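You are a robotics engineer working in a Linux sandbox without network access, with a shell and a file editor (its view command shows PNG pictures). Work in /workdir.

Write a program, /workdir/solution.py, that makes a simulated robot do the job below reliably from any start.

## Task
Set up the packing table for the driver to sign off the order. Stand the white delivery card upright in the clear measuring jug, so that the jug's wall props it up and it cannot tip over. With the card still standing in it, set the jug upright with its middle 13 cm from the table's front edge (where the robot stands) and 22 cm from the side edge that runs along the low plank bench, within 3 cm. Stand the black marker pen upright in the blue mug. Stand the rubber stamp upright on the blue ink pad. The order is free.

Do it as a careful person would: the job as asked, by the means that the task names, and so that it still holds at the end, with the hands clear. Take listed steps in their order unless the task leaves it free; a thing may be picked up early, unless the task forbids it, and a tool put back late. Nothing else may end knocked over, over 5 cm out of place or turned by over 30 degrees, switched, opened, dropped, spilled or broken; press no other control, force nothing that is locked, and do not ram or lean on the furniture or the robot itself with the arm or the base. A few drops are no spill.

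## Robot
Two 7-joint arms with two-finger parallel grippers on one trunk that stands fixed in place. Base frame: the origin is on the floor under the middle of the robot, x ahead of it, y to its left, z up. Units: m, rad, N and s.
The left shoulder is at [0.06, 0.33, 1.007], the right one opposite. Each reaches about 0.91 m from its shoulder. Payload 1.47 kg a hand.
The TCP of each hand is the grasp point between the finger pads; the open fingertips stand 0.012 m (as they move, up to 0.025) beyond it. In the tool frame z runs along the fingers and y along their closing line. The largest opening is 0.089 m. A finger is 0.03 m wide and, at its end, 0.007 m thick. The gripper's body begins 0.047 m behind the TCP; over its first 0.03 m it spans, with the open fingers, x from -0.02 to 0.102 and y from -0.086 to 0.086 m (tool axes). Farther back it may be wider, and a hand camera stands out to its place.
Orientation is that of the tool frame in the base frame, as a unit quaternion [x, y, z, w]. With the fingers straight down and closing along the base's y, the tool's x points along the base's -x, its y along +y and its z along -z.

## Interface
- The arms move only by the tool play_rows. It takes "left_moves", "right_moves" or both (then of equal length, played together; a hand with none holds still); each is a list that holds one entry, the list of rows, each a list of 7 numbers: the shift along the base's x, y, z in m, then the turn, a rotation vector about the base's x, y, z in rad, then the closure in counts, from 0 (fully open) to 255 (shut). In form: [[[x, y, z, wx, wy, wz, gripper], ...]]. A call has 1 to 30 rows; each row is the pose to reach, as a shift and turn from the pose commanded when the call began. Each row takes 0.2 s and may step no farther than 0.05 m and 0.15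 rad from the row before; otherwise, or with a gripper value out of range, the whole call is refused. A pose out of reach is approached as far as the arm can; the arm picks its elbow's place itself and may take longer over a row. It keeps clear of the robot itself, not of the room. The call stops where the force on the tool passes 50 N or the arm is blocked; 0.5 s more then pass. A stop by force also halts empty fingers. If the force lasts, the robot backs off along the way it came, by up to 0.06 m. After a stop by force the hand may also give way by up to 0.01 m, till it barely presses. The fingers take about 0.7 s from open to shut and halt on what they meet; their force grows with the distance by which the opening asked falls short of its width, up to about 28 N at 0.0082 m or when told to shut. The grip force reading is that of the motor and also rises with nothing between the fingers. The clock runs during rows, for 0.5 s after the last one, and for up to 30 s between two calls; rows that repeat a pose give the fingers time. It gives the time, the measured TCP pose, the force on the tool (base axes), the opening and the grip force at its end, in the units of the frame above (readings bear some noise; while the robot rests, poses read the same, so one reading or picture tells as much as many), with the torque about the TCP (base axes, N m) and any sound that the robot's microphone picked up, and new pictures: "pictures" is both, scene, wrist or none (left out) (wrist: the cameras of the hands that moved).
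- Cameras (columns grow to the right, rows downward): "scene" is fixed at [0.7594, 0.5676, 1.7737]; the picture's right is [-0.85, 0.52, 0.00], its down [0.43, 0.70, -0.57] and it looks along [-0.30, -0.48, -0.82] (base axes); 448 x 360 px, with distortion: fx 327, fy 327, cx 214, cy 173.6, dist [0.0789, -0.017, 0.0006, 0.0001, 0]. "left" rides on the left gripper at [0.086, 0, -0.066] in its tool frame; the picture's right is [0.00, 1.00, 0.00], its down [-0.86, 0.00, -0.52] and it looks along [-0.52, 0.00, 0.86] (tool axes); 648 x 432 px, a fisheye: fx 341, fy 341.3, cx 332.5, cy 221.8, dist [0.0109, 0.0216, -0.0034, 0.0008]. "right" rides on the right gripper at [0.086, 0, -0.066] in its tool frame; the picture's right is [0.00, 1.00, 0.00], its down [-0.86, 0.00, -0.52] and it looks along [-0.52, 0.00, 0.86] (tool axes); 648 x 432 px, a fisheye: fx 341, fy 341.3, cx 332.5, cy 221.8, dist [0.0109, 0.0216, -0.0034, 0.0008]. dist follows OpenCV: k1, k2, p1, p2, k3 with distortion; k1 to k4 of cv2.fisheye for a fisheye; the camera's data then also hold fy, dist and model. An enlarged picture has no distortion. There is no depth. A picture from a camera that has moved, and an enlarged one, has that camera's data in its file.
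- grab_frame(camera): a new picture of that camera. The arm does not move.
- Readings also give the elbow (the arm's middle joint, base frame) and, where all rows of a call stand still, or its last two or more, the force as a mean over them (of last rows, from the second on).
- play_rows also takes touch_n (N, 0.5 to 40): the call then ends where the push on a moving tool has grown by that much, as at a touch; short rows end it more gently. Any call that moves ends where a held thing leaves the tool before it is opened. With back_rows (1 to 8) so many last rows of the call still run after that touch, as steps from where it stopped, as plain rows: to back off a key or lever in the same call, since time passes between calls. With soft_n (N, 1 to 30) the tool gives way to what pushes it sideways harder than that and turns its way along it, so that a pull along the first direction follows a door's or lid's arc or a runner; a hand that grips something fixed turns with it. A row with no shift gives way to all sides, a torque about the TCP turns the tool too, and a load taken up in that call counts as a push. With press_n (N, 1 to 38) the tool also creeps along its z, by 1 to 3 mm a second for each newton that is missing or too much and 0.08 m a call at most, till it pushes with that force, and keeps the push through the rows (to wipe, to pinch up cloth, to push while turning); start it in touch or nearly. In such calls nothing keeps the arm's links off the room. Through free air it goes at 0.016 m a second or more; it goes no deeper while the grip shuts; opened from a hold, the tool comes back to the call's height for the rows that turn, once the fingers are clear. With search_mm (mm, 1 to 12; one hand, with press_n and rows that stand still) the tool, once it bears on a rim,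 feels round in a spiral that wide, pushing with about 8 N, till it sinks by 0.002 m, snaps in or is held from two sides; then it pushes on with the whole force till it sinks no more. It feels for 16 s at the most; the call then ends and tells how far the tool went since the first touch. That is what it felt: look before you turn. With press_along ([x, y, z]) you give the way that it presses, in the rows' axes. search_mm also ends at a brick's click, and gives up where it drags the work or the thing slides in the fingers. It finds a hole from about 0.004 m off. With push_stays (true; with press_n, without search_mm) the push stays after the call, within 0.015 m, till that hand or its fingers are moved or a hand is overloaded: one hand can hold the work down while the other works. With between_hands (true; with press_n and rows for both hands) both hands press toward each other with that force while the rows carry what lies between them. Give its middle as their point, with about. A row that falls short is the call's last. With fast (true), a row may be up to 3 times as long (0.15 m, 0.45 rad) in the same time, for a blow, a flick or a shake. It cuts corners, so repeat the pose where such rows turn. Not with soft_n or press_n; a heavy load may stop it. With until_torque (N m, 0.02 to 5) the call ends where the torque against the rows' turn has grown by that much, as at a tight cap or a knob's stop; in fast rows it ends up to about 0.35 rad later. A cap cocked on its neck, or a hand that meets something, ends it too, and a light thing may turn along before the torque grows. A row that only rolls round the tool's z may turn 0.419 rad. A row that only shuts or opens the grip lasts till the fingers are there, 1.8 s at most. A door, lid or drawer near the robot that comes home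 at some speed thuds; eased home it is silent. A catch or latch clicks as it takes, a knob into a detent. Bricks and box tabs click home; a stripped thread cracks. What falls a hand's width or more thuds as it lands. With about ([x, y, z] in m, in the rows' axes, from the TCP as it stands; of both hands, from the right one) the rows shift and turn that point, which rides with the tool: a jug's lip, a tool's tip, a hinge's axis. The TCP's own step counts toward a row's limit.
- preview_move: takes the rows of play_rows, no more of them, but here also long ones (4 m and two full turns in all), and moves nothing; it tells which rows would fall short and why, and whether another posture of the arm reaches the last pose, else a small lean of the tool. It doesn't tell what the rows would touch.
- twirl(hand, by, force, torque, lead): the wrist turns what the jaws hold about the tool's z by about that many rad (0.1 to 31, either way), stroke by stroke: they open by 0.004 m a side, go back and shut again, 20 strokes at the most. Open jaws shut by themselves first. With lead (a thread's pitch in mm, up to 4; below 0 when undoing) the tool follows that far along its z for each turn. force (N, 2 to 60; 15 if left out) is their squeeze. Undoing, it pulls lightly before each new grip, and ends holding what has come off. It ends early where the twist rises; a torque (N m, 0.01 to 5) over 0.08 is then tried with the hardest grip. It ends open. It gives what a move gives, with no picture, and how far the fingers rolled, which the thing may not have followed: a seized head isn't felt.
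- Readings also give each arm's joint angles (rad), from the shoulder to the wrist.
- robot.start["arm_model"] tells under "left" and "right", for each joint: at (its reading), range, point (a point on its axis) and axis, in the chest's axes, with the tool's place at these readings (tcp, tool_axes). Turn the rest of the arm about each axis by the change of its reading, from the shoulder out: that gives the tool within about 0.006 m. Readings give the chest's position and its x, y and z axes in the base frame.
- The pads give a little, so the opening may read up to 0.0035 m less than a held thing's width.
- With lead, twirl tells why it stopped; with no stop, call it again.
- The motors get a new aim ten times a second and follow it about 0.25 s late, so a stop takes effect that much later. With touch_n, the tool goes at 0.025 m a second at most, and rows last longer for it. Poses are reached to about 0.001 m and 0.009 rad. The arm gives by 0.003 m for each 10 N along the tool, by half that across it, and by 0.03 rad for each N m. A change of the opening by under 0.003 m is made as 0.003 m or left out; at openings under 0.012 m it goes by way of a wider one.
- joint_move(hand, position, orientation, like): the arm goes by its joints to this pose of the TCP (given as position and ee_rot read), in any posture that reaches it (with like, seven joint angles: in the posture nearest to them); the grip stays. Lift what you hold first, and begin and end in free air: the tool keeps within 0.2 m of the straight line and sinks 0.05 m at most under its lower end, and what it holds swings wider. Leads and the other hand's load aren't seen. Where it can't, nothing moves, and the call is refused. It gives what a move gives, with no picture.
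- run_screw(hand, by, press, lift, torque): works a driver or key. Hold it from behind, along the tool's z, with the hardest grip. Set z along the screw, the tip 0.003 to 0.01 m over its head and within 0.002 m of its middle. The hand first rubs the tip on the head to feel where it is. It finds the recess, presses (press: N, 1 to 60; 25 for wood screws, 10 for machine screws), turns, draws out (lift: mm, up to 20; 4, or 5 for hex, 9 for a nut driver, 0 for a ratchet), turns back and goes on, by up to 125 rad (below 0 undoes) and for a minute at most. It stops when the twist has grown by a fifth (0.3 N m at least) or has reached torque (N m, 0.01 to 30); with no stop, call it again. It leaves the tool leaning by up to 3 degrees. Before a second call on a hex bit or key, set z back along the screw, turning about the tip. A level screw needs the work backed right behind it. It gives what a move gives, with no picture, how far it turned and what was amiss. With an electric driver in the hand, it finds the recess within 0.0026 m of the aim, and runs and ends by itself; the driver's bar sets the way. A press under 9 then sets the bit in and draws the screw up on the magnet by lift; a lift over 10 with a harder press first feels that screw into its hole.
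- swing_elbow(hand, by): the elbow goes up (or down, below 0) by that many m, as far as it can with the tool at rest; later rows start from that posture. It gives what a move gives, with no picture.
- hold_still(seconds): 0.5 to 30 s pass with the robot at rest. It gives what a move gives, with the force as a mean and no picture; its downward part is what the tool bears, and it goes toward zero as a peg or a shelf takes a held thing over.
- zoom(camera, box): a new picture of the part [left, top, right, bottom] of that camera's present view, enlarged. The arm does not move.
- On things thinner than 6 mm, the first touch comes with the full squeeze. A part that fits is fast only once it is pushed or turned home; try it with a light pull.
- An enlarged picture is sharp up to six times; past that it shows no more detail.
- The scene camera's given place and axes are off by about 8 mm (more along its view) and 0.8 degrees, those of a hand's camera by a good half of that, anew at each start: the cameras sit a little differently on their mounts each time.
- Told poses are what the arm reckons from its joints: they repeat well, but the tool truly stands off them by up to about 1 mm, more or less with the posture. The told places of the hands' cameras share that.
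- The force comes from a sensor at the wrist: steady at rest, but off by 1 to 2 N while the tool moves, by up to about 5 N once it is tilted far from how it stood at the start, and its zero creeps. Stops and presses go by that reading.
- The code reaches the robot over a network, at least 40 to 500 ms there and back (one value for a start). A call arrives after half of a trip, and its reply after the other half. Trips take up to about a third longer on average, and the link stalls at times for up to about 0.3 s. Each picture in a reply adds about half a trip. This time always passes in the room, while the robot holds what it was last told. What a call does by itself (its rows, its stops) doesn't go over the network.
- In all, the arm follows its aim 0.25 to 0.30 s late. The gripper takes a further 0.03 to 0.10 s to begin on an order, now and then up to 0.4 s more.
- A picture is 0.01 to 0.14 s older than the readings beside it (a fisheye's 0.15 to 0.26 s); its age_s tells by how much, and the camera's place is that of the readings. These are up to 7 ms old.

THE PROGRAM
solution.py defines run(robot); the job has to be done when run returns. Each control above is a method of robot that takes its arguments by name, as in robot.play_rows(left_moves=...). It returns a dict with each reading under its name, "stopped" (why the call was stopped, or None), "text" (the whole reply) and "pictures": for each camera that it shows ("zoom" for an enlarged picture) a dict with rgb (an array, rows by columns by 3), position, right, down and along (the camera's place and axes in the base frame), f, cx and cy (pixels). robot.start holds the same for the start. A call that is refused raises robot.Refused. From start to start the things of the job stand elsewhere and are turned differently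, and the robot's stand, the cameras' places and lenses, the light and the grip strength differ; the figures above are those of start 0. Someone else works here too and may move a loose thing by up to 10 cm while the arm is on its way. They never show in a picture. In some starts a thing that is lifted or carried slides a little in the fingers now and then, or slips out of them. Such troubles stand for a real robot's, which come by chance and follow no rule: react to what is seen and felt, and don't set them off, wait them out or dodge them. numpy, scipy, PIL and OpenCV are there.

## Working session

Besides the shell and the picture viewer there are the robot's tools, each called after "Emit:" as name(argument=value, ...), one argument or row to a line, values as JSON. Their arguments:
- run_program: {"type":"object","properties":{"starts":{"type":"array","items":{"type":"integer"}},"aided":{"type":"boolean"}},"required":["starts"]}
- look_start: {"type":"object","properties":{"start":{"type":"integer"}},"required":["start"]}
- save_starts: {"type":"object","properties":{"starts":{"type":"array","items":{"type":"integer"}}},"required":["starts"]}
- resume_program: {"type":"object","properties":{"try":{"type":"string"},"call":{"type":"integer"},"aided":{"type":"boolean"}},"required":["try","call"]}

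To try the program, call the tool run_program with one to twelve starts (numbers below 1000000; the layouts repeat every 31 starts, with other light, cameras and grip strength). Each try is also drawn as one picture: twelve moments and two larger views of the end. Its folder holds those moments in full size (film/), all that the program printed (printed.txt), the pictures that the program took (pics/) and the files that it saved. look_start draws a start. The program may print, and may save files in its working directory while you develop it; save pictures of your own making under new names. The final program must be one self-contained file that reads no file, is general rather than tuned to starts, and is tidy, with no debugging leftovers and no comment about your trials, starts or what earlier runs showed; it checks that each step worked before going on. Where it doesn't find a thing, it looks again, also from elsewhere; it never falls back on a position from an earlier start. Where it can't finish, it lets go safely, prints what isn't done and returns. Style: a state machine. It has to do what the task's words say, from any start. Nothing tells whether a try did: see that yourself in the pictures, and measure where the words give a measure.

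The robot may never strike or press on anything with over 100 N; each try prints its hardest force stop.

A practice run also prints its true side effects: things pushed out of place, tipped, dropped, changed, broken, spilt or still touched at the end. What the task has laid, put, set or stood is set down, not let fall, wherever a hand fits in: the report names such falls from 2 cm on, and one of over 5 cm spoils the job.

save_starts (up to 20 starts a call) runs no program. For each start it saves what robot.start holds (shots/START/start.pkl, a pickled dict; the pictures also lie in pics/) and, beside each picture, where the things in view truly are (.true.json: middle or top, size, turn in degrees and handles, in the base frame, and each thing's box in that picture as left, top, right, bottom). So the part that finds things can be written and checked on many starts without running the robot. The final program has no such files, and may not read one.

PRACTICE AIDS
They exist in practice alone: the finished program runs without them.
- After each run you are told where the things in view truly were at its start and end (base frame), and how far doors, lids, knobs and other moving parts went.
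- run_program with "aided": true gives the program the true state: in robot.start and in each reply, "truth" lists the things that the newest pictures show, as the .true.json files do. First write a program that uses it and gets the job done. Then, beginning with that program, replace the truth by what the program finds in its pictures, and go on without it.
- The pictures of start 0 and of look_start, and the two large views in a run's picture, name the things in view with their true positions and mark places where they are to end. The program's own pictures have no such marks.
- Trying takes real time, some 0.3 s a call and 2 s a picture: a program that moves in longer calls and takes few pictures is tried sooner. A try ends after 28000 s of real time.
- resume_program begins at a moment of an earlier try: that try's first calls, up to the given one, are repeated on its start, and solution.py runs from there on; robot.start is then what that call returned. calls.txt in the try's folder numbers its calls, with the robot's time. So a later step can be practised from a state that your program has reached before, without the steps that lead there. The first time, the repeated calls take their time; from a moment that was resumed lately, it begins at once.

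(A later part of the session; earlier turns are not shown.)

```bash
cd /workdir && sed -n 331,843p src/d_job.py
```

```text
                self.look_down(arm, self.room.on_table(0.13, y)[:3, 3], 0.38, twist + swing)
                views.append(arm.view())
        return views

    def glimpses(self, name, arm=None, slant=0.0):
        """Close pictures of the place where a thing was, each from another side."""
        target = placed(self.room.things[name], [0, 0, 0.06 if name in ("jug", "mug") else 0])
        arm = arm or self.nearest_arm(name)
        self.work_with(arm)
        arm.opening = OPEN
        for swing, extra, distance in ((0, 0, 0.28), (0.8, 0.2, 0.34), (-0.8, 0.2, 0.34)):
            self.look_down(arm, target, distance, swing, slant + extra)
            yield arm.view(target, 0.5 * distance)

    def seek(self, name, arm=None):
        """Looks for a thing where it was, then from other sides, then all over the work area. Returns whether it
        was seen."""
        room = self.room
        for swing in (0.0, 0.4, None):
            if name in room.things:
                centre = room.things[name][:3, 3]
                if any(room.find(name, [view], centre) for view in self.glimpses(name, arm)):
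                    return True
                del room.things[name]
            if swing is not None:
                room.find(name, self.sweep(swing))
        return False

    def locate(self, name, arm=None):
        if not self.seek(name, arm):
            raise Setback(f"the {name} is not to be seen")
        return self.room.things[name]

    def confirm(self, name, view, tolerance=0.012):
        """Makes sure that a thing is still where it was seen. Returns its pose in this view."""
        room = self.room
        before = room.things[name]
        seen = room.find_near(name, [view])
        now, room.things[name] = room.things[name], before
        if not seen or norm(now[:3, 3] - before[:3, 3]) > tolerance:
            raise Setback(f"the {name} is no longer where it was")
        return now

    def holds(self, task):
        """Looks whether a part of the job is as it should be."""
        room = self.room
        if task == "jug":
            return norm(room.spot(placed(self.locate("jug"), JUG_MIDDLE))[:2] - JUG_PLACE) < 0.012
        base = "pad" if task == "stamp" else STANDS[task][0]
        centre = self.locate(base)[:3, 3]
        views = self.glimpses(base, slant=0.5)
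        if task != "stamp":
            return room.find_inside(task, list(views))
        return any(room.find("stamp", [view], centre, 0.06) and room.stamp_stands_on_pad() for view in views)

    # ---- taking and letting go

    def take(self, arm, name, approach, grasp, opening, check=True):
        """Comes in on the grasp with a light touch, looks once more and closes the fingers."""
        self.work_with(arm)
        arm.opening = opening
        self.travel(arm, approach)
        arm.move(grasp, speed=0.3, touch_n=3.0)
        if check and not self.room.hidden(grasp):
            self.confirm(name, arm.view())
        arm.grip(0.0)
        least, most = GRIP_WIDTHS[name]
        if not least < arm.width < most:
            arm.grip(opening)
            raise Setback(f"the fingers did not close on the {name}")
        arm.load, arm.hold, arm.origin = name, inv(grasp) @ self.room.things.pop(name), arm.pose

    def bring_in(self, arm):
        """Brings the load in from the table's edge, as far as there is room, before it is raised any higher."""
        inset = self.room.spot((arm.pose @ arm.hold)[:3, 3])[0]
        shifts = np.linspace(0, max(0, 0.12 - inset), 6)
        ways = np.array([line(arm.pose, shifted(arm.pose, shift * self.room.table[:3, 0]), 5) for shift in shifts])
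        index = best_plan(arm.slack(ways), self.clearance(arm, ways[:, 1:]), -8 * shifts, 0.01)
        if index:
            arm.move(ways[index, -1], speed=0.5)

    def let_go(self, arm, opening):
        name, arm.load = arm.load, None
        self.room.things[name] = arm.pose @ arm.hold
        arm.grip(opening)

    def withdraw(self, arm, distance=0.07):
        arm.glide(backed(arm.pose, distance), speed=0.5)

    def set_down(self, arm, goal):
        """Lowers the load onto its place by touch."""
        touched = arm.glide(shifted(goal, UP * 0.012), speed=0.3, touch_n=3.0) or arm.lower(0.03)
        if not touched or apart(arm.pose, goal)[0] > 0.02:
            raise Setback(f"the {arm.load} found no footing where it should")

    # ---- states

    def find_table(self):
        """Finds the table in the first pictures, or else in further ones from elsewhere."""
        room, views = self.room, self.first_views
        for arm in (self.right, self.left):
            if room.find_table(views):
                return State.SURVEY
            arm.move(shifted(arm.pose, [0.08, 0.1 * np.sign(arm.shoulder[1]), 0]))
            views.append(arm.view())
        if not room.find_table(views):
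            raise Setback("the table is not to be seen")
        return State.SURVEY

    def survey(self):
        """Tunes the cameras on the table's top and finds the things."""
        room = self.room
        self.surveys += 1
        if self.surveys > ATTEMPTS_IN_A_ROW:
            return State.RETIRE
        views = self.sweep()
        for _ in range(2):
            calibrate(self.first_views + views, room.table)
        room.find_table(views)
        for name in reversed(PRISMS):
            room.find(name, views)
        return State.CHOOSE

    def choose(self):
        """Begins the first part of the job that is still open; one that keeps failing waits for the others."""
        rounds = {task: tries // ATTEMPTS_IN_A_ROW for task, tries in self.attempts.items()
                  if task not in self.done and tries < ATTEMPTS}
        if not rounds:
            return State.INSPECT
        if "card" in rounds and "jug" in rounds:
            rounds["jug"] += 1       # the jug is to be moved with the card in it
        self.task = min(rounds, key=rounds.get)
        self.attempts[self.task] += 1
        self.strokes = 0
        return TASKS[self.task][0]

    def slide_card(self):
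        """One stroke with the fingertips: turns the card end-on to the front edge, or slides it part way over."""
        arm, room = self.right, self.room
        if "jug" not in room.things:
            self.locate("jug")
        if not self.seek("card", arm):
            return State.CHECK       # it may have slipped into the jug
        card = room.things["card"]
        local = inv(room.table) @ card
        if abs(wrap(bearing(local[:3, 0]) - CARD_ANGLE)) > pi / 2:
            card = room.things["card"] = card @ planar(0, 0, pi)
            local = inv(room.table) @ card
        askew = abs(bearing(local[:3, 0]) - CARD_ANGLE) > radians(13)
        if not askew and abs(local[0, 3] - CARD_INSET) < 0.008 and self.card_grasp(card) is not None:
            return State.PICK_CARD
        self.strokes += 1
        if self.strokes > 6:
            raise Setback("the card does not follow the fingers")
        opening, start, goal = self.card_stroke(card, askew)
        arm.opening = opening
        self.travel(arm, shifted(start, UP * 0.05))
        arm.move(shifted(start, UP * 0.008), speed=0.3, touch_n=3.0)
        if not arm.lower(0.02):
            raise Setback("the fingertips did not reach the card")
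        card = self.confirm("card", arm.view())
        room.table[2, 3] += arm.pose[2, 3] - start[2, 3] - 0.0005
        press = dict(press_n=9.0, press_along=[0, 0, -1])
        arm.play([arm.pose] * 5, **press)
        motion = goal @ inv(card)
        motion[2, 3] = 0
        arm.glide(*[step @ inv(card) @ arm.pose for step in line(card, motion @ card, 5)[1:]], speed=0.2, settle=5,
                  **press)
        room.things["card"] = goal
        arm.glide(shifted(arm.pose, UP * 0.05), speed=0.4)
        return State.SLIDE_CARD

    def card_stroke(self, card, askew):
        """The opening and the tool pose for a stroke on the card, and the card's pose after it."""
        arm, room = self.right, self.room
        angle = bearing((inv(room.table) @ card)[:3, 0])
        places = room.spot(arm.shoulder)[1] + np.array([0.08, 0.05, 0.11, 0.02, 0.14, 0.17])
        out = (0.0, 0.022, CARD_INSET, angle, [0, pi, pi / 2, -pi / 2])
        turning = (OPEN, 0.0, 0.08, CARD_ANGLE, [pi / 2, -pi / 2])
        dragging = (0.0, 0.0, 0.08, angle, radians(np.arange(0, 360, 45)))
        for opening, offset, inset, final, sides in ([turning, dragging] if askew else [out, dragging]):
            ways, sweeps, goals, costs = [], [], [], []
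            for (rank, y), side, tilt in product(enumerate(places), sides, [0.0, 0.35]):
                goal = room.on_table(inset, y, final, CARD_THICKNESS / 2)
                axes = aim(side, tilt)
                corner = axes @ [-0.015 * (tilt > 0), 0, tip_length(opening)]
                touch = pose([offset, 0, CARD_THICKNESS / 2] - corner, axes)
                steps = np.array(line(card, goal, 6))
                length, twist = apart(card, goal)
                ways.append([shifted(steps[0] @ touch, UP * 0.05), *(steps @ touch)])
                sweeps.append(placed(steps[1:], BODIES["card"]))
                goals.append(goal)
                costs.append(0.03 * rank + tilt + 0.2 * abs(np.sin(side)) + 4 * max(0, 0.1 * twist - length)
                             + (length if final == angle else 0))
            gap = np.minimum(room.hand_gap(ways, opening, ["card"]),
                             room.things_gap(np.array(sweeps), ["card"]).min(1) + 0.01)
            index = best_plan(arm.slack(ways), gap, costs)
            if index is not None:
                return opening, ways[index][1], goals[index]
        raise Setback("no room to slide the card")

    def card_grasp(self, card):
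        """A level grasp on the card's overhanging end from which it can also be stood in the jug."""
        arm, room = self.right, self.room
        grasps, ways, costs = [], [], []
        for slant, offset in product(radians([20, 30, 40]), [0.0, 0.012]):
            fingers, camera = heading(-slant), heading(-slant - pi / 2)
            tips = np.array([CARD_BITE - CARD_LENGTH / 2, -offset, 0.0005])
            local = pose(tips - tip_length(0) * fingers, np.column_stack([camera, np.cross(fingers, camera), fingers]))
            for goal, cost in self.card_stands(arm, inv(local)):
                grasps.append([shifted(card @ local, -0.055 * card[:3, 0]), card @ local])
                ways.append([shifted(goal, UP * JUG_HEIGHT * 1.1), goal])
                costs.append(cost + 0.3 * abs(slant - radians(25)))
        blades = placed(np.array(grasps)[:, 1], hand_points(0.0)[0])
        gap = np.min([room.hand_gap(grasps, 0.035, ["card"]), room.table_gap(blades) + 0.01,
                      room.hand_gap(ways, 0.012, ["card"], "jug") + 0.005], axis=0)
        index = best_plan(np.minimum(arm.slack(grasps), arm.slack(ways)), gap, costs, 0.007)
        return None if index is None else grasps[index]

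    def card_stands(self, arm, hold):
        """Tool poses that stand the held card in the jug, just off its middle and leaning outward, with costs."""
        jug = self.room.things["jug"]
        outward = bearing(jug[:3, 3] - arm.shoulder)
        for swing, side in product(radians(np.arange(-75, 76, 15)), [1, -1]):
            lean = leaning(jug, 0.009, outward + swing + side * pi / 2, radians(4), JUG_FLOOR, CARD_LENGTH)
            goals = [lean @ pose(axes=turn(flip)) @ inv(hold) for flip in ([0, 0, pi], [0, pi, 0])]
            yield max(goals, key=lambda goal: goal[:3, 2] @ heading(outward + swing)), 0.2 * abs(swing)

    def pick_card(self):
        """Takes the card by its faces and lifts it in over the table."""
        arm = self.right
        approach, grasp = self.card_grasp(self.room.things["card"])
        self.take(arm, "card", approach, grasp, 0.035, check=False)
        inward = 0.03 * self.room.table[:3, 0]
        arm.move(shifted(arm.pose, UP * 0.012), shifted(arm.pose, UP * 0.07 + inward), speed=0.4)
        self.bring_in(arm)
        return State.STAND_CARD

    def insert(self, vessel, stands, height, opening):
        """Lowers the held thing into a vessel while the other hand's camera watches both, and lets go."""
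        arm, room = self.arm, self.room
        name = arm.load

        def plan(before=None):
            goals, costs = zip(*stands(arm, arm.hold))
            ways = [[shifted(goal, UP * (height + 0.02)), goal] for goal in goals]
            costs = np.add(costs, [0 if before is None else apart(before, goal)[1] for goal in goals])
            index = best_plan(arm.slack(ways), room.hand_gap(ways, opening, hollow=vessel) + 0.005, costs)
            if index is None:
                raise Setback(f"the {name} cannot be brought into the {vessel}")
            return ways[index]

        above, goal = plan()
        for _ in range(5):
            self.travel(arm, above)
            error = self.watch(arm, vessel)
            above, goal = plan(goal)
            if error > 0.015:
                continue
            self.travel(arm, above)
            blocked = arm.glide(shifted(goal, UP * (height - 0.03)), speed=0.3, touch_n=2.0)
            if not blocked and self.watch(arm, vessel, move=False) < 0.01:
                break
            arm.move(above, speed=0.4)
        else:
            raise Setback(f"the {name} does not line up with the {vessel}")
        self.set_down(arm, goal)
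        self.let_go(arm, opening)
        arm.glide(backed(arm.pose, 0.035), shifted(backed(arm.pose, 0.045), UP * 0.05), speed=0.3)
        return State.CHECK

    def watch(self, arm, vessel, move=True):
        """Measures with the other hand's camera how the load sits in the fingers and where the vessel stands.
        Returns how far the load is off sideways from where it was taken to be over the vessel."""
        room, watcher = self.room, arm.other
        load, base = (arm.pose @ arm.hold)[:3, 3], room.things[vessel][:3, 3]
        target = (load + base + 0.06 * UP) / 2
        across = bearing(arm.pose[:3, 1] * np.sign(arm.pose[:3, 1] @ (target - watcher.shoulder)))
        watcher.opening = OPEN
        for swing, slant, distance in ((0, 50, 0.3), (25, 40, 0.36), (-25, 40, 0.36)):
            if move or swing:
                self.face(watcher, target, distance, across + radians(swing + np.array([0, -20, 20, -40, 40])),
                          radians([slant, slant - 10, slant + 10]))
            views = [watcher.view(target, 0.57 * distance)]
            if arm.find_load(views) and room.find(vessel, views, base):
                return norm((arm.pose @ arm.hold - room.things[vessel])[:2, 3] - (load - base)[:2])
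        raise Setback(f"the {arm.load} or the {vessel} is not to be seen")

    def stand_card(self):
        """Stands the card in the jug."""
        return self.insert("jug", self.card_stands, JUG_HEIGHT, 0.012)

    def right_card(self):
        """Straddles the top edge of a card whose foot has slid away, and swings it up against the opposite wall."""
        arm, card, opening = self.nearest_arm("jug"), self.room.things["card"], 0.012
        foot = pose(placed(card, [-CARD_LENGTH / 2, 0, 0]), turn(UP * bearing(card[:3, 0])))
        leans = np.linspace(np.arccos(card[2, 0]), radians(-3.5), 6)
        tips = CARD_LENGTH * np.column_stack([np.sin(leans), 0 * leans, np.cos(leans)]) - [0.002, 0, 0.0075]
        slants = radians(np.linspace(-12, 12, 6))     # these keep the knuckles off the rim
        ways, costs = [], []
        for side, tilt in product([pi / 2, -pi / 2], radians([0, 10, -10, 20, -20])):
            swing = [foot @ backed(pose(tip, turn([0, slant, 0]) @ aim(side, tilt)), tip_length(opening))
                     for tip, slant in zip(tips, slants)]
            ways.append([shifted(swing[0], UP * 0.055), *swing])
            costs.append(2 * abs(tilt))
        index = best_plan(arm.slack(ways), self.room.hand_gap(ways, opening, ["jug", "card"]), costs)
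        if index is None:
            raise Setback("the card's top edge is out of reach")
        above, start, *swing = ways[index]
        self.work_with(arm)
        arm.opening = opening
        self.travel(arm, above)
        self.confirm("jug", arm.view(), 0.004)
        if not arm.glide(start, speed=0.15, touch_n=2.0):
            arm.glide(*swing, speed=0.15, touch_n=3.0)
        arm.move(shifted(arm.pose, UP * 0.055), speed=0.3)
        return State.INSPECT

    def pick_jug(self):
        """Takes the jug by its handle."""
        arm, room = self.right, self.room
        jug = self.locate("jug", arm)
        angle = bearing((inv(room.table) @ jug)[:3, 0])
        ways, goals, costs = [], [], []
        for tilt, roll, twist in product(radians([0, 15, 30, 45, 60]), [0, pi], radians(range(-90, 91, 15))):
            local = pose(JUG_HANDLE, aim(pi, tilt, roll))
            goal = room.on_table(*JUG_PLACE, angle + twist) @ inv(pose(JUG_MIDDLE))
            ways.append([backed(jug @ local, 0.06), *(np.array(line(jug, goal, 4)) @ local),
                         backed(goal @ local, 0.06)])
            goals.append(goal)
            costs.append(0.15 * abs(twist) + 0.3 * abs(tilt - radians(35)) + 0.1 * roll)
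        gap = np.minimum(room.hand_gap(ways, 0.055, ["jug", "card"]),
                         room.things_gap(placed(np.array(goals), BODIES["jug"]), ["jug", "card"]))
        index = best_plan(arm.slack(ways), gap, costs)
        if index is None:
            raise Setback("the jug's handle is out of reach, or its place is not free")
        self.take(arm, "jug", *ways[index][:2], 0.055)
        room.things.pop("card", None)
        self.goal = goals[index]
        return State.SET_JUG

    def put(self, opening, base=None):
        """Carries the load to its goal, allows for how it has slid in the fingers and sets it down."""
        arm = self.arm
        arm.move(shifted(arm.pose, UP * 0.012), speed=0.2)
        self.travel(arm, shifted(self.goal, UP * 0.014) @ inv(arm.hold))
        if not self.room.hidden(arm.pose):
            view = arm.view()
            if base:
                self.confirm(base, view, 0.008)
            arm.find_load([view])
        self.set_down(arm, self.goal @ inv(arm.hold))
        self.let_go(arm, opening)
        self.withdraw(arm)

    def set_jug(self):
        """Sets the jug down at its place."""
        self.put(0.055)
        return State.CHECK

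    def pick_stamp(self):
        """Takes the standing stamp by its knob."""
        room = self.room
        pad = self.locate("pad")
        stamp = self.locate("stamp")
        if stamp[2, 2] < 0.9:
            return State.RIGHT_STAMP
        arm = self.nearest_arm("stamp", "pad")
        ways, costs = [], []
        for side, tilt, twist in product(radians(range(0, 360, 30)), radians([0, 20, 40]), [0, pi]):
            local = backed(pose(KNOB_HEIGHT * UP, aim(side, tilt)), 0.004)
            goal = pad @ planar(0, 0, twist)
            ways.append([backed(stamp @ local, 0.06), *(np.array(line(stamp, goal, 4)) @ local),
                         backed(goal @ local, 0.06)])
            costs.append(0.3 * tilt + 0.1 * apart(stamp, goal)[1] + 0.25 * abs(np.sin(side)))
        ways = np.array(ways)
        costs = np.add(costs, room.hidden(ways[:, [1, -2]]).sum(1))
        index = best_plan(arm.slack(ways), room.hand_gap(ways[:, [0, 1, -2, -1]], 0.055, ["stamp"]), costs)
        if index is None:
            raise Setback("the stamp's knob is out of reach")
        self.take(arm, "stamp", *ways[index][:2], 0.055)
        self.goal = ways[index][-2] @ arm.hold
        return State.SET_STAMP

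    def set_stamp(self):
        """Sets the stamp down on the ink."""
        self.put(0.055, "pad")
        return State.CHECK

    def right_stamp(self):
        """Takes the fallen stamp by its knob, with the fingers slanted along it, and stands it on a free place."""
        room = self.room
        views = list(self.glimpses("stamp"))
        if not (room.find("stamp", views, room.things["stamp"][:3, 3], 0.06) and room.find_near("stamp", views)):
            raise Setback("the fallen stamp cannot be made out")
        stamp, arm = room.things["stamp"], self.nearest_arm("stamp")
        knob = placed(stamp, KNOB_HEIGHT * UP)
        blades = np.vstack([hand_points(opening)[0] for opening in (0.055, 2 * KNOB_RADIUS)])
        places = lattice([0.06, -0.15], [0.18, 0.15], 0.06) + [0, room.spot(arm.shoulder)[1]]
        plans = []
        for tilt, roll in product(radians([0, 15, 30, 45]), [0, pi]):
            grasp = backed(pose(knob, aim(bearing(stamp[:3, 2]) + pi, tilt, roll)), 0.004)
            grasp = shifted(grasp, UP * max(0, knob[2] - KNOB_RADIUS + 0.002 - placed(grasp, blades)[:, 2].min()))
            local, pick = inv(stamp) @ grasp, [backed(grasp, 0.06), grasp]
            goals = np.array([room.on_table(x, y, radians(angle) - bearing(local[:3, 2]))
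                              for (x, y), angle in product(places, range(-60, 61, 20))])
            ways = [[goal @ local, backed(goal @ local, 0.06)] for goal in goals]
            slack = np.minimum(arm.slack([pick]), arm.slack(ways))
            gap = np.minimum(room.hand_gap([pick], 0.055, ["stamp"]), room.hand_gap(ways, 0.055, ["stamp"]))
            gap = np.minimum(gap, room.things_gap(placed(goals, ring(0.04, 0)), ["stamp"]))
            costs = norm(goals[:, :3, 3] - knob, axis=1) - 0.3 * tilt
            plans += [(*plan, pick) for plan in zip(slack, gap, costs, goals)]
        index = best_plan(*np.array([plan[:3] for plan in plans]).T)
        if index is None:
            raise Setback("the fallen stamp is out of reach")
        self.goal, pick = plans[index][3:]
        self.take(arm, "stamp", *pick, 0.055)
        self.put(0.055)
        return State.PICK_STAMP

    def pen_stands(self, arm, hold):
        """Tool poses that stand the held pen in the mug, just off its middle and leaning outward, with costs."""
        mug = self.room.things["mug"]
        outward = bearing(mug[:3, 3] - arm.shoulder)
        cap_down = placed(inv(hold), [0, 0, 0])[0] < 0
        for swing in radians(np.arange(-100, 101, 20)):
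            lean = leaning(mug, 0.004, outward + swing, radians(6), MUG_FLOOR, PEN_LENGTH)
            goals = [lean @ pose(axes=turn([spin, 0, 0]) @ turn(UP * pi * cap_down)) @ inv(hold) for spin in (0, pi)]
            yield max(goals, key=lambda goal: goal[:3, 2] @ heading(outward + swing)), 0.3 * abs(swing)

    def pick_pen(self):
        """Takes the pen near one end with the fingers slanted along it, so that they slant the other way at the mug."""
        room = self.room
        self.locate("mug")
        if not self.seek("pen"):
            return State.CHECK       # it may have slipped into the mug
        pen = room.things["pen"]
        plans = []
        for arm, end, tilt, opening in product([self.left, self.right], [0, pi], radians([25, 15, 5]), [0.045, 0.03]):
            axes = aim(end + pi, tilt, pi)
            corner = heading(end) * PEN_BITE + UP * (0.0015 - PEN_RADIUS)
            local = pose(corner - axes @ [0.015, 0, tip_length(2 * PEN_RADIUS)], axes)
            goals, costs = zip(*self.pen_stands(arm, inv(local)))
            ways = [[shifted(goal, UP * (MUG_HEIGHT + 0.02)), goal] for goal in goals]
            grasp = [[shifted(pen @ local, UP * 0.05), pen @ local]]
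            slack = np.minimum(arm.slack(grasp), arm.slack(ways))
            gap = np.minimum(room.hand_gap(grasp, opening, ["pen"]), room.hand_gap(ways, 0.04, ["pen"], "mug"))
            extra = 0.05 * end - 0.5 * tilt - 20 * opening + 0.3 * (arm is not self.nearest_arm("mug"))
            plans += [(a, b, c + extra, arm, grasp[0], opening) for a, b, c in zip(slack, gap, costs)]
        index = best_plan(*np.array([plan[:3] for plan in plans]).T)
        if index is None:
            raise Setback("the pen is out of reach")
        arm, grasp, opening = plans[index][3:]
        self.take(arm, "pen", *grasp, opening)
        arm.move(shifted(arm.pose, UP * 0.025), speed=0.3)
        self.bring_in(arm)
        return State.STAND_PEN

    def stand_pen(self):
        """Stands the pen in the mug."""
        return self.insert("mug", self.pen_stands, MUG_HEIGHT, 0.04)

    def check(self):
        """Counts the present part of the job as done once the camera shows it."""
        if not self.holds(self.task):
            raise Setback(f"not seen: {TASKS[self.task][1]}")
        self.done.add(self.task)
        return State.CHOOSE

    def recover(self):
        """After a setback, takes whatever the working hand still holds back to where it came from."""
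        if self.arm.load:
            self.travel(self.arm, shifted(self.arm.origin, UP * 0.03))
        return State.RELEASE

    def release(self):
        """Sets a load down right under the hand, by touch, opens the fingers and draws them back."""
        arm = self.arm
        if arm.load:
            arm.lower(arm.pose[2, 3] - self.room.table[2, 3] + 0.005)
            self.let_go(arm, arm.width + 0.03)
        arm.grip(max(arm.opening, 0.035))
        self.withdraw(arm)
        return State.CHOOSE

    def inspect(self):
        """Looks at each finished part once more, and takes up again what has not lasted."""
        for task in [task for task in TASKS if task in self.done - self.inspected]:
            self.done.remove(task)
            if not self.holds(task):
                raise Setback(f"no longer seen: {TASKS[task][1]}")
            self.done.add(task)
            if task == "card" and self.room.things[task][2, 0] < np.cos(CARD_LEAN) and self.attempts[task] < ATTEMPTS:
                self.attempts[task] += 1
                return State.RIGHT_CARD
            self.inspected.add(task)
        return State.RETIRE

    def retire(self):
        """Takes both hands clear of the table."""
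        self.park(self.arm)
        self.park(self.arm.other)
        return State.REPORT

    def report(self):
        """Prints what is not done, and ends."""
        for name, (_, wanted) in TASKS.items():
            if name not in self.done:
                print("Not done:", wanted)


def run(robot):
    Job(robot).run()
```

```bash
cd /workdir && ls; ls runs 2>/dev/null | tail -30; cat dev/raw.py; cat dev/h_160.py; cat dev/fake.py
```

```text
__pycache__
dev
pics
runs
shots
solution.py
src
start0
view
033_start147
033_start148
033_start149
033_start150
033_start151
033_start152
033_start153
033_start154
033_start155
033_start156
033_start157
034_start158
034_start159
034_start160
034_start161
034_start162
034_start163
034_start164
034_start165
034_start166
034_start167
034_start168
034_start169
035_start160
036_start160
037_start160
038_start160
039_start165
040_start165
041_start163
"""loader for unaided runs"""
import sys; sys.path.insert(0,'/workdir/dev')
from data import *
import fake
EYE=pose(CAMERA_PLACE,turn([0,-CAMERA_PITCH,0])@turn(UP*pi/2))
class Raw:
    def __init__(s,r):
        s.r=r; s.W=fake.load(int(r.split('start')[1])%31)[1]; s.table=s.W['table']; s.arms={}
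        for k in('left','right'): a=s.arms[k]=A(); a.mount=np.eye(4); a.side=k; a.pose=pose([0,0,5]); a.width=OPEN
        s.arms['left'].other=s.arms['right']; s.arms['right'].other=s.arms['left']
        s.files=sorted(f for f in glob.glob(f'/workdir/runs/{r}/pics/*.png') if 'scene' not in f)
        f=f'/workdir/runs/{r}/mount.npy'
        if not os.path.exists(f):
            V=[s.view(x) for x in s.files[:8]]; calibrate(V,s.table); calibrate(V,s.table); np.save(f,[s.arms['left'].mount,s.arms['right'].mount])
        s.arms['left'].mount,s.arms['right'].mount=np.load(f)
    def view(s,f,side=None,width=OPEN):
        if isinstance(f,int): f=glob.glob(f'/workdir/runs/{s.r}/pics/{f:03d}_*.png')[0]
        p=pic(f); side=side or ('left' if 'left' in f else 'right'); a=s.arms[side]; a.other.pose=pose([0,0,5]); a.width=width
        a.pose=pose(p['position'],np.column_stack([p['right'],p['down'],p['along']]))@inv(EYE)
        if 'zoom' in f: a.pose=pose([0,0,5])
        return View(p,a)

def run(robot):
    robot.start['pictures'] = {k: robot.grab_frame(camera=k)['pictures'][k] for k in ('left', 'right')}
    rb = _Log(robot); _RB.append(rb); job = rb.job = Job(rb); room = job.room
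    rb.note(robot.grab_frame(camera='scene'))
    room.table = truth_pose({'table': dict(top=[.585, .1, .82], yaw=-90)}, 'table')
    room.things = {k: truth_pose(rb.T, k) for k in ('mug', 'pen')}
    job.locate = lambda *a: None; job.seek = lambda *a: True
    L = job.left; play = L.play
    log('start', L.pose[:3, 3], robot.start['left_joint angles'], rb.T['mug']['centre'])
    class Stop(Exception): pass
    def steps(poses, **o):
        for i in range(0, len(poses), @ARGS@): play(poses[i:i + @ARGS@])
        raise Stop
    L.play = steps
    try: job.pick_pen()
    except Stop: pass
    _b.print(open('log.txt').read())
"""kinematic stand-in: checks planners on the saved layouts, optionally with random displacement"""
import sys,json,pickle,time,io,contextlib
sys.path.insert(0,'/workdir/dev')
import core as C
from core import *
N={'delivery card':'card','measuring jug':'jug','marker pen':'pen','mug':'mug','rubber stamp':'stamp','ink pad':'pad','packing table front':'table'}
def truth_pose(T,n):
    t=T[n]; c=np.array(t.get('centre',t.get('top'))); y=radians(t['yaw'])
    if n=='table': return pose(c-[.135,.75,0])
    c=c-dict(jug=.015,mug=.019).get(n,0)*heading(y)
    if n in('jug','mug','stamp'): c[2]=t['foot_top_z'][0]
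    return pose(c,turn(UP*y))
def load(k):
    st=pickle.load(open(f'/workdir/shots/{k}/start.pkl','rb')); T={}
    import glob
    for f in glob.glob(f'/workdir/shots/{k}/**/*.true.json',recursive=True):
        d=json.load(open(f)); d=d if isinstance(d,list) else d.get('things',d.get('truth'))
        for t in d:
            n=N.get(t['name'])
            if n and not(n=='pad' and 'centre' in t): T[n]=t
    return st,{n:truth_pose(T,n) for n in T}
import os; LIE=int(os.environ.get('LIE',0))
PATH={}
class R:
    class Refused(Exception): pass
def sim(k,jig=0,seed=0,verbose=False):
    C.View=lambda *a:None; st,W=load(k); rb=R(); rb.start=st; job=Job(rb); out=[]; rng=np.random.default_rng(seed*100+k)
    room=Room(); room.table=W['table']
    if jig:
        for n in PRISMS:
            if (n!=os.environ['ONLY']) if 'ONLY' in os.environ else rng.random()<.6: continue
            W0=W[n]
            for _ in range(50):
                a=rng.uniform(0,2*pi); P=shifted(W[n],rng.uniform(.5,1)*jig*heading(a)); room.things={m:W[m] for m in PRISMS if m!=n}
                pts=np.vstack([np.array([*e,0])+ring(r,0) for s,t,r,h in PRISMS[n] for e in (s,t)]); pts=placed(P,pts); pts[:,2]=.821
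                sp=room.spot(pts)
                if room.things_gap(pts[None])[0]>-.013+.02*0 and min(room.things_gap(np.array([pts]))[0],1)>0.0 and sp[:,0].min()>0.005 and sp[:,0].max()<.3: W[n]=P; out.append('%s%s->%s'%(n,W0[:2,3].round(2),P[:2,3].round(2))); break
    for arm in(job.left,job.right):
        def play(poses,arm=arm,**o):
            poses=list(poses); arm.pose=poses[-1]
            if arm.load in('card','pen'):
                for p in poses: PATH.setdefault(arm.load,[]).append(room.spot((p@arm.hold)[:3,3]))
            if arm.opening==0 and not arm.load: arm.width=np.mean(GRIP_WIDTHS[job.task])
            elif arm.opening: arm.width=arm.opening
            if o.get('press_n'): arm.pressed=True
            return False
        def lower(d,f=2,arm=arm): arm.pose=shifted(arm.pose,-UP*(.012 if arm.load else .008)); return True
        arm.play,arm.lower,arm.view=play,lower,(lambda *a,**k:None); arm.pressed=False
    def cur(n):
        if job.right.pressed: job.right.pressed=False; W['card']=job.room.things['card']
        return W[n]
    lg=job.let_go
    def let_go(arm,o):
        n=arm.load; lg(arm,o); old=W[n]; W[n]=job.room.things[n]
        if n=='jug' and 'card' in job.done: W['card']=W[n]@inv(old)@W['card']
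    job.let_go=let_go
    rm=job.room; C.View=lambda *a:None; C.calibrate=lambda *a:None
    def ft(v): rm.table=W['table'].copy(); return True
    def fd(n,*a): rm.things[n]=cur(n); return True
    def fi(n):
        P=cur(n); rm.things[n]=P if P[2,0]>0 else P@planar(0,0,pi); return True
    rm.find_table=ft; rm.find=fd; rm.find_inside=lambda n,v: cur(n)[2,3]>.86 and fi(n); rm.find_near=lambda *a:True
    for arm in(job.left,job.right): arm.find_load=lambda v:True
    if LIE:
        a=rng.uniform(0,2*pi); W['stamp']=planar(*W['stamp'][:2,3],a)@pose(UP*.82)@RESTS['stamp'][LIE]
    bp=C.best_plan
    def best(slack,gap,cost,*a,**kw):
        i=bp(slack,gap,cost,*a,**kw); c=sys._getframe(1).f_code.co_name
        if i is None: out.append('%s:NONE(%.2f,%.3f)'%(c,slack.max(),np.where(slack>.1,gap,-1).max()))
        elif verbose or gap[i]<.0055 and c not in('travel',) or slack[i]<.2: out.append('%s(%.2f,%.3f)'%(c,slack[i],gap[i]))
        return i
    C.best_plan=best; buf=io.StringIO()
    try:
        with contextlib.redirect_stdout(buf): job.run()
    finally: C.best_plan=bp
    if os.environ.get('PATHS'):
        for n,p in PATH.items():
            p=np.array(p); hi=p[p[:,2]>.05]; out.append('%s x0 %.2f minx %.2f minx_high %.2f maxx %.2f maxz %.2f n%d'%(n,p[0,0],p[:,0].min(),hi[:,0].min(),p[:,0].max(),p[:,2].max(),len(p)))
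    PATH.clear()
    msgs=list(dict.fromkeys(buf.getvalue().strip().split('\n')))
    print(k,len(job.done),' '.join(dict.fromkeys(out)),'|',' ; '.join(msgs),flush=True)
if __name__=='__main__':
    jig=float(sys.argv[1]); seed=int(sys.argv[2])
    for k in (map(int,sys.argv[3:]) if len(sys.argv)>3 else range(31)): sim(k,jig,seed)
```

```bash
cd /workdir && for r in 034_start160 037_start160 038_start160; do echo == $r; ls runs/$r | head -20; tail -c 1800 runs/$r/printed.txt; done; grep -n "" runs/034_start160/calls.txt | sed -n '1,3p'; wc -l runs/034_start160/calls.txt
```

```text
== 034_start160
calls.txt
film
film.png
mount.npy
pics
printed.txt
solution.py
SET_STAMP: the stamp slipped out of the fingers
PICK_PEN: the left hand met something
== 037_start160
calls.txt
film
film.png
log.txt
pics
printed.txt
solution.py
views.jsonl
start [0.445 0.116 1.014] [0.737, -0.415, -0.215, 2.443, -0.133, 0.703, 0.094] [0.598, 0.116, 0.867]
   plan pick_pen 3 of 264 slack 0.74 gap 0.006 cost -0.91
1 312.5 l [0.4535, 0.1052, 1.0099] w 0.0452 F [0.1, -0.5, 0.2] J [0.8, -0.3, -0.2, 2.3, -0.1, 0.8, 0.0] E 1.30/1.30 pick_pen/take/travel/move/steps  
2 313.7 l [0.4695, 0.0855, 0.9964] w 0.0448 F [0.3, 0.0, 0.2] J [0.8, -0.1, -0.2, 2.1, -0.1, 1.0, -0.2] E 1.30/1.30 pick_pen/take/travel/move/steps  
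3 314.9 l [0.4837, 0.0684, 0.9801] w 0.0452 F [0.4, -0.1, 0.1] J [0.8, 0.1, -0.2, 1.9, -0.1, 1.1, -0.3] E 1.30/1.29 pick_pen/take/travel/move/steps  
4 316.1 l [0.4953, 0.0559, 0.9566] w 0.0452 F [0.4, -0.3, 0.4] J [0.8, 0.3, -0.2, 1.7, -0.1, 1.3, -0.4] E 1.27/1.27 pick_pen/take/travel/move/steps  
      * mug [0.587, 0.054, 0.868] -7.0 0 [0.82, 0.915]
5 317.5 l [0.5026, 0.0445, 0.9333] w 0.0468 F [-0.5, 0.9, 5.9] J [0.8, 0.5, -0.2, 1.5, -0.2, 1.5, -0.6] E 1.24/1.24 pick_pen/take/travel/move/steps  
      * mug [0.579, 0.042, 0.874] -5.0 9 [0.816, 0.932]
6 318.8 l [0.5052, 0.0419, 0.9178] w 0.0519 F [0.4, -0.2, 2.0] J [0.8, 0.5, -0.2, 1.4, -0.2, 1.5, -0.6] E 1.23/1.23 pick_pen/take/travel/move/steps stopped in row 2 (left hand): the force on the tool passed its limit at 50 N (the readings are from after the stop); the commanded pose is now the mea ['stops so far: 1, the hardest at 50 N']
      * mug [0.572, 0.048, 0.877] -1.0 13 [0.817, 0.937]
7 320.0 l [0.5031, 0.0428, 0.8991] w 0.0456 F [1.1, -0.8, 0.8] J [0.8, 0.6, -0.2, 1.5, -0.2, 1.5, -0.6] E 1.23/1.23 pick_pen/take/travel/move/steps  ['stops so far: 1, the hardest at 50 N']
      * mug [0.572, 0.056, 0.878] 1.0 14 [0.815, 0.94]

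== 038_start160
calls.txt
film
film.png
log.txt
pics
printed.txt
solution.py
views.jsonl
start [0.445 0.116 1.014] [0.737, -0.415, -0.215, 2.443, -0.133, 0.703, 0.094] [0.598, 0.116, 0.867]
   plan pick_pen 3 of 264 slack 0.74 gap 0.006 cost -0.91
1 313.3 l [0.4535, 0.1054, 1.0098] w 0.0452 F [0.0, 0.2, 0.1] J [0.8, -0.3, -0.2, 2.3, -0.1, 0.8, 0.0] E 1.30/1.30 pick_pen/take/travel/move/steps  
2 314.6 l [0.4692, 0.0856, 0.9969] w 0.0452 F [-0.1, 0.0, 0.1] J [0.8, -0.1, -0.2, 2.1, -0.1, 1.0, -0.1] E 1.30/1.30 pick_pen/take/travel/move/steps  
3 315.8 l [0.4836, 0.0692, 0.9788] w 0.0452 F [0.2, -0.2, 0.2] J [0.8, 0.1, -0.2, 1.9, -0.1, 1.1, -0.3] E 1.30/1.29 pick_pen/take/travel/move/steps  
4 317.0 l [0.495, 0.0545, 0.9571] w 0.0452 F [0.2, -0.3, 0.0] J [0.8, 0.3, -0.2, 1.7, -0.1, 1.3, -0.4] E 1.27/1.27 pick_pen/take/travel/move/steps  
      * mug [0.587, 0.054, 0.868] -7.0 0 [0.82, 0.915]
5 319.9 l [0.4947, 0.0548, 0.9568] w 0.0448 F [0.0, -0.3, 0.1] J [0.8, 0.3, -0.2, 1.7, -0.1, 1.3, -0.4] E 1.27/1.27 pick_pen/take/travel/move/steps  
      * mug [0.585, 0.046, 0.867] -7.0 0 [0.82, 0.915]
6 321.3 l [0.4954, 0.0545, 0.9872] w 0.0452 F [0.2, -0.3, -0.1] J [0.8, 0.3, -0.2, 1.6, -0.1, 1.4, -0.5] E 1.28/1.28 pick_pen/take/travel/move/steps  

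1:1 5.6 s play_rows
2:2 8.2 s play_rows
3:3 13.5 s play_rows
179 runs/034_start160/calls.txt
```

```bash
cd /workdir && ls runs/034_start160/film; sed -n 118,179p runs/034_start160/calls.txt | tr '\n' ';' | cut -c1-1500
```

```text
00_0s.png
01_29s.png
02_66s.png
03_91s.png
04_116s.png
05_144s.png
06_173s.png
07_222s.png
08_264s.png
09_326s.png
10_393s.png
11_475s.png
118 309.5 s zoom;119 314.5 s play_rows;120 316.2 s play_rows;121 317.4 s play_rows;122 319.8 s play_rows;123 323.6 s play_rows;124 323.9 s zoom;125 326.5 s play_rows;126 326.8 s zoom;127 333.0 s play_rows;128 336.4 s play_rows;129 336.7 s grab_frame;130 338.5 s play_rows;131 340.5 s play_rows;132 347.5 s play_rows;133 352.3 s play_rows;134 357.8 s play_rows;135 358.1 s zoom;136 360.3 s play_rows;137 363.7 s play_rows;138 363.9 s zoom;139 367.7 s play_rows;140 370.1 s play_rows;141 371.5 s play_rows;142 374.7 s play_rows;143 379.7 s play_rows;144 383.2 s play_rows;145 383.5 s zoom;146 386.7 s play_rows;147 386.9 s zoom;148 393.0 s play_rows;149 393.3 s zoom;150 400.4 s play_rows;151 402.0 s play_rows;152 402.3 s zoom;153 407.6 s play_rows;154 410.6 s play_rows;155 410.9 s zoom;156 414.2 s play_rows;157 414.5 s zoom;158 420.8 s play_rows;159 421.1 s zoom;160 428.2 s play_rows;161 430.6 s play_rows;162 430.8 s zoom;163 435.2 s play_rows;164 435.5 s zoom;165 438.8 s play_rows;166 442.2 s play_rows;167 442.4 s zoom;168 445.9 s play_rows;169 446.2 s zoom;170 450.1 s play_rows;171 450.4 s zoom;172 453.6 s play_rows;173 453.8 s zoom;174 459.9 s play_rows;175 460.2 s zoom;176 467.3 s play_rows;177 468.9 s play_rows;178 469.2 s zoom;179 474.7 s play_rows;
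```

View /workdir/runs/034_start160/film.png

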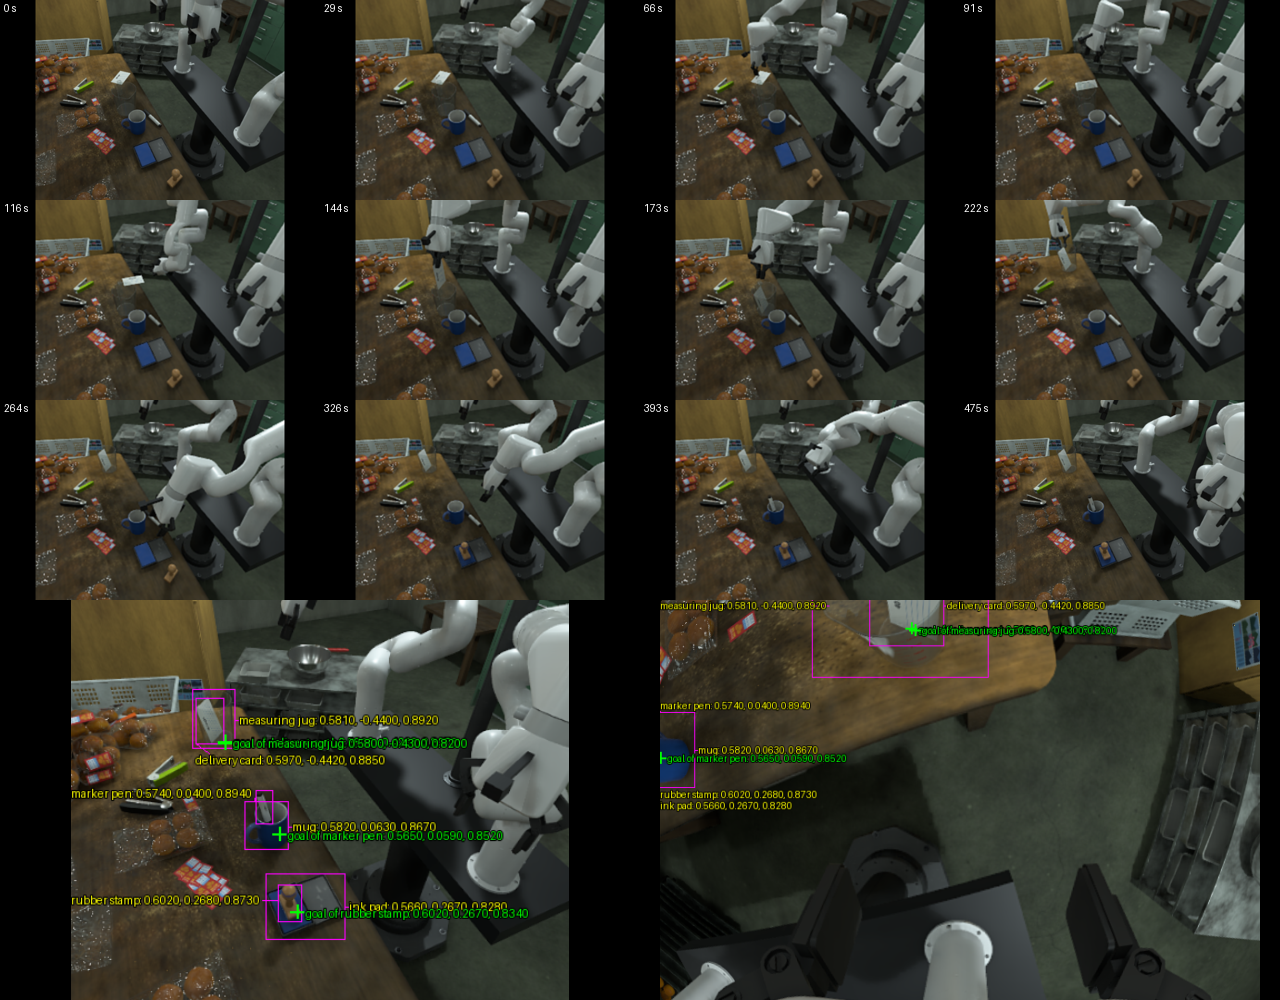

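```bash
cd /workdir && cat dev/ed.py dev/build.py && cat src/z_debug.py && ls /tmp/t1*.py && cat /tmp/t14.py /tmp/t15.py dev/t_table.py
```

```text
def sub(f, pairs):
    f='/workdir/src/'+f+'.py'; s=open(f).read()
    for a,b in pairs:
        assert s.count(a)==1,(f,a,s.count(a))
        s=s.replace(a,b)
    open(f,'w').write(s)
def between(f,a,b):
    s=open('/workdir/src/'+f+'.py').read(); i=s.index(a); return s[i:s.index(b,i)]
import sys
mode=sys.argv[1]
s=''.join(open(f'/workdir/src/{p}.py').read() for p in ('a_base','b_vision','c_arm','d_job'))
open('/workdir/dev/core.py','w').write(s)
if mode!='final': s+=f"\nUSE_TRUTH = {mode=='truth'}\n"+open('/workdir/src/z_debug.py').read()
open('/workdir/solution.py','w').write(s)
compile(s,'solution.py','exec')


# ======== DEBUG (dev only)
import json as _json, sys as _sys, time as _time, builtins as _b
np.set_printoptions(precision=3, suppress=True, linewidth=200)
NEGATIVES, TIP = False, 0
_f = open('log.txt', 'w'); _vf = open('views.jsonl', 'w')
def log(*a):
    _f.write(' '.join(map(str, a)) + '\n'); _f.flush()
def print(*a):
    _b.print(*a); log('PRINT', *a)
_N = {'delivery card': 'card', 'measuring jug': 'jug', 'marker pen': 'pen', 'mug': 'mug', 'rubber stamp': 'stamp', 'ink pad': 'pad', 'packing table front': 'table'}
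def _elbow(a, r, h):
    P = pose(r[h + '_position'], Rotation.from_quat(r[h + '_ee_rot']).as_matrix())
    return a.forward(a.solve(P[None])[0])[1][0, 3, 2]
class _Log:
    def __init__(s, robot):
        s.r = robot; s.start = robot.start; s.Refused = robot.Refused; s.T = {}; s.n = 0; s.job = None; s.note(robot.start)
    def note(s, r):
        for t in r.get('truth', []):
            n = _N.get(t['name'])
            if not n or (n == 'pad' and 'centre' in t): continue
            o = s.T.get(n); s.T[n] = t; k = 'centre' if 'centre' in t else 'top'
            if o and (np.abs(np.subtract(o[k], t[k])).max() > .0015 or abs(o.get('yaw', 0) - t.get('yaw', 0)) > 1 or o.get('tilt') != t.get('tilt')):
                log('      *', n, t[k], t.get('yaw'), t.get('tilt'), t.get('foot_top_z'))
    def __getattr__(s, name):
        def f(**k):
            r = getattr(s.r, name)(**k); s.n += 1
            fr, st = _sys._getframe(1), []
            while fr: st.append(fr.f_code.co_name); fr = fr.f_back
            st = '/'.join(x for x in st[::-1] if x not in ('run', '<module>', '_run_code', '_run_module_as_main', 'run_path', '_run_module_code', 'play', 'glide', 'view', 'f', 'g', 'glimpses'))
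            if name in ('play_rows', 'joint_move'):
                h = k.get('hand') or ('left' if 'left_moves' in k else 'right')
                extra = [x[:150] for x in r['text'].split('\n') if not x.startswith(('left', 'right', 'chest', 'clock', 'stopped'))]
                log(s.n, r['clock'], h[0], r[h + '_position'], 'w', r[h + '_gripper_width'], 'F', r[h + '_ft_force'], 'J', np.round(r[h + '_joint angles'], 1).tolist(), 'E %.2f/%.2f' % (r[h + '_elbow'][2], _elbow(getattr(s.job, h), r, h)), st,
                    (r['stopped'] or '').replace('the force on the tool changed by as much as was asked; the commanded pose now lies where the tool stands', 'TOUCH')[:150], extra or '')
            s.note(r)
            if name in ('zoom', 'grab_frame'):
                j = s.job; arm = getattr(j, k['camera'])
                d = dict(call=s.n, ctx=st, side=k['camera'], truth=s.T, table=None if j.room.table is None else j.room.table.tolist(), things={a: b.tolist() for a, b in j.room.things.items()},
                         arms={a.side: dict(pose=a.pose.tolist(), width=a.width, load=a.load, hold=None if a.hold is None else a.hold.tolist(), mount=a.mount.tolist()) for a in (j.left, j.right)})
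                _vf.write(_json.dumps(d) + '\n'); _vf.flush()
                log(s.n, 'PIC', st)
            return r
        return f
def truth_pose(T, n):
    t = T[n]; c = np.array(t.get('centre', t.get('top'))); y = radians(t['yaw'])
    if n == 'table': return pose(c - [.135, .75, 0])
    c = c - dict(jug=.015, mug=.019).get(n, 0) * heading(y)
    if n in ('jug', 'mug', 'stamp'): c[2] = t['foot_top_z'][0]
    return pose(c, turn(UP * y))
_bp = best_plan
def best_plan(slack, gap, cost, *a, **k):
    i = _bp(slack, gap, cost, *a, **k); c = _sys._getframe(1).f_code.co_name
    if i is None: log('   plan', c, 'NONE; max slack %.2f, best gap with slack %.3f' % (slack.max(), np.where(slack > .1, gap, -1).max()))
    elif c not in ('travel', 'face') or gap[i] < .012: log('   plan', c, i, 'of', len(gap), 'slack %.2f gap %.3f cost %.2f' % (slack[i], gap[i], cost[i]))
    return i
_fit, _last, _RB = fit, [None, 0], []
def fit(*a, **k):
    _last[:] = r = _fit(*a, **k); return r
def _spy(cls, meth):
    orig = getattr(cls, meth)
    def g(self, *a, **k):
        t0 = _time.process_time(); r = orig(self, *a, **k); P, s = _last
        n = 'table' if meth == 'find_table' else self.load if meth == 'find_load' else a[0]
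        t = _RB[0].T.get(n); e = ''
        if t:
            c = placed(P, dict(stamp=[0, 0, .039], jug=[.015, 0, .0725], mug=[.019, 0, .0475], table=[.135, .75, 0]).get(n, [0, 0, 0]))
            e = 'err %s yaw %.0f' % ((1e3 * (c - t.get('centre', t.get('top')))).round().astype(int), np.degrees(wrap(bearing(P[:3, 0]) - radians(t['yaw'] + 90 * (n == 'table')), pi if n in ('card', 'stamp') else 2 * pi)))
        log('   see', meth, n, r, 's %.2f' % s, e, 'up %.2f' % P[2, 2], '%.0fs' % (_time.process_time() - t0))
        return r
    setattr(cls, meth, g)
for _m in ('find_table', 'find', 'find_near', 'find_inside'): _spy(Room, _m)
_spy(Arm, 'find_load')
def run(robot):
    rb = _Log(robot); _RB.append(rb); job = rb.job = Job(rb)
    if NEGATIVES:
        sv = job.survey
        def survey():
            st = sv()
            for t in ('card', 'pen'): log('NEG', t, job.holds(t))
            for t in ('card', 'pen'): job.room.things.pop(t, 0) if job.room.things.get(t, np.eye(4))[2, 3] > .86 else 0
            if TIP:
                S = job.locate('stamp'); a = job.arm; a.opening = 0.0; ways = []; cost = []
                for s in (pi / 2, -pi / 2):
                    for r in (0, pi):
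                        P = [S @ planar(0, 0, s) @ pose([x, 0, z], aim(pi / 2 + r)) for x, z in ((-.042, .12), (-.042, .078), (.012, .078), (.012, .12))]
                        ways.append(P); cost.append(-(P[2] - P[1])[0, 3] * 10)
                i = best_plan(a.slack(ways), job.room.hand_gap(ways, 0.0, ['stamp']), cost)
                if i is not None: job.travel(a, ways[i][0]); a.glide(*ways[i][1:], speed=.4)
                log('TIPPED', rb.T['stamp'])
                for t in ('card', 'jug', 'pen'): job.attempts[t] = 99
            return st
        job.survey = survey
    job.run()
    log('END', {n: (t.get('centre', t.get('top')), t.get('yaw'), t.get('tilt')) for n, t in rb.T.items()}, 'cpu %.0f' % _time.process_time())
/tmp/t10.py
/tmp/t11.py
/tmp/t12.py
/tmp/t13.py
/tmp/t14.py
/tmp/t15.py
/tmp/t16.py
import sys; sys.path.insert(0,'/workdir/dev')
from raw import *
R=Raw('034_start159'); room=Room(); room.table=R.table; M=R.W['mug']
h=np.array([[0.05, 0, 0.078], [0.07, 0, 0.066], [0.07, 0, 0.045]]); NEW=C.OUTLINES['mug']
OLD=np.concatenate([NEW[:30],rod(*h[:2], 0.0065, BLUE, 4), rod(*h[1:], 0.0065, BLUE, 2)])
_f=C.fit
def spy(*x,**k):
    r=_f(*x,**k); spy.log.append(r); return r
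C.fit=spy
for n in (133,158,161,163,196,198,200):
    v=R.view(n,'left'); o=[]
    for O in (OLD,NEW):
        C.OUTLINES['mug']=O; spy.log=[]; room.find('mug',[v],M[:3,3]); 
        o.append(' '.join('%.2f(%.0fmm %.0f)'%(s,1e3*norm(P[:2,3]-M[:2,3]),np.degrees(wrap(bearing(P[:3,0])-bearing(M[:3,0])))) for P,s in spy.log+[_f('mug',[v],[M],.002)]))
    print(n,' || '.join(o))
import sys; sys.path.insert(0,'/workdir/dev')
from raw import *
R=Raw('034_start165'); room=Room(); room.table=R.table; M=R.W['mug']
_f=C.fit
def spy(*x,**k):
    r=_f(*x,**k); spy.log.append(r); return r
C.fit=spy
print()
for n in (176,178,180,192,194,203,205,208):
    v=R.view(n,'left'); spy.log=[]; ok=room.find('mug',[v],M[:3,3])
    print(n,ok,' '.join('%.2f(%.0fmm %.0f)'%(s,1e3*norm(P[:2,3]-M[:2,3]),np.degrees(wrap(bearing(P[:3,0])-bearing(M[:3,0])))) for P,s in spy.log))
T=pose([0.4946, 0.0524, 0.8741],Rotation.from_quat([0.722, 0.657, -0.159, 0.147]).as_matrix()); print(T[:3,:3])
room.things={'mug':M}; b,r=hand_points(.045); P=placed(T,r); g=np.array([room.things_gap(p[None,None])[0] for p in P]); i=np.argsort(g)[:4]; print(g[i],r[i],P[i])
print('mug in tool frame',placed(inv(T),M[:3,3]+.095*UP))
"""table fits: first views and sweep views, whole range; true and best false"""
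import sys; sys.path.insert(0,'/workdir/dev')
from raw import *
names=[os.path.basename(p) for a in sys.argv[1:] for p in sorted(glob.glob('/workdir/runs/'+a))]
x,y=lattice([0.3,-0.85],[0.75,-0.35],0.02).T[...,None]; G=pose(UP*TABLE_HEIGHT)@planar(x,y,np.linspace(-.15,.15,9))
for r in names:
    R=Raw(r); T=R.table; M=[R.arms[k].mount for k in('left','right')]; o=[]
    for sel in (slice(0,2),slice(2,8)):
        R.arms['left'].mount,R.arms['right'].mount=M if sel.start else (np.eye(4),np.eye(4))
        V=[R.view(f) for f in R.files[sel]]; P,s=fit('table',V,G,.012); Q,q=fit('table',V,G[np.abs(G[:,0,1,3]-T[1,3])>.07],.012)
        o.append('%.2f(%3.0f,%4.0f) false %.2f'%(s,*(1e3*(P-T)[:2,3]),q if abs(Q[1,3]-T[1,3])>.025 else 0))
    print(r[-3:],' | '.join(o),flush=True)
```

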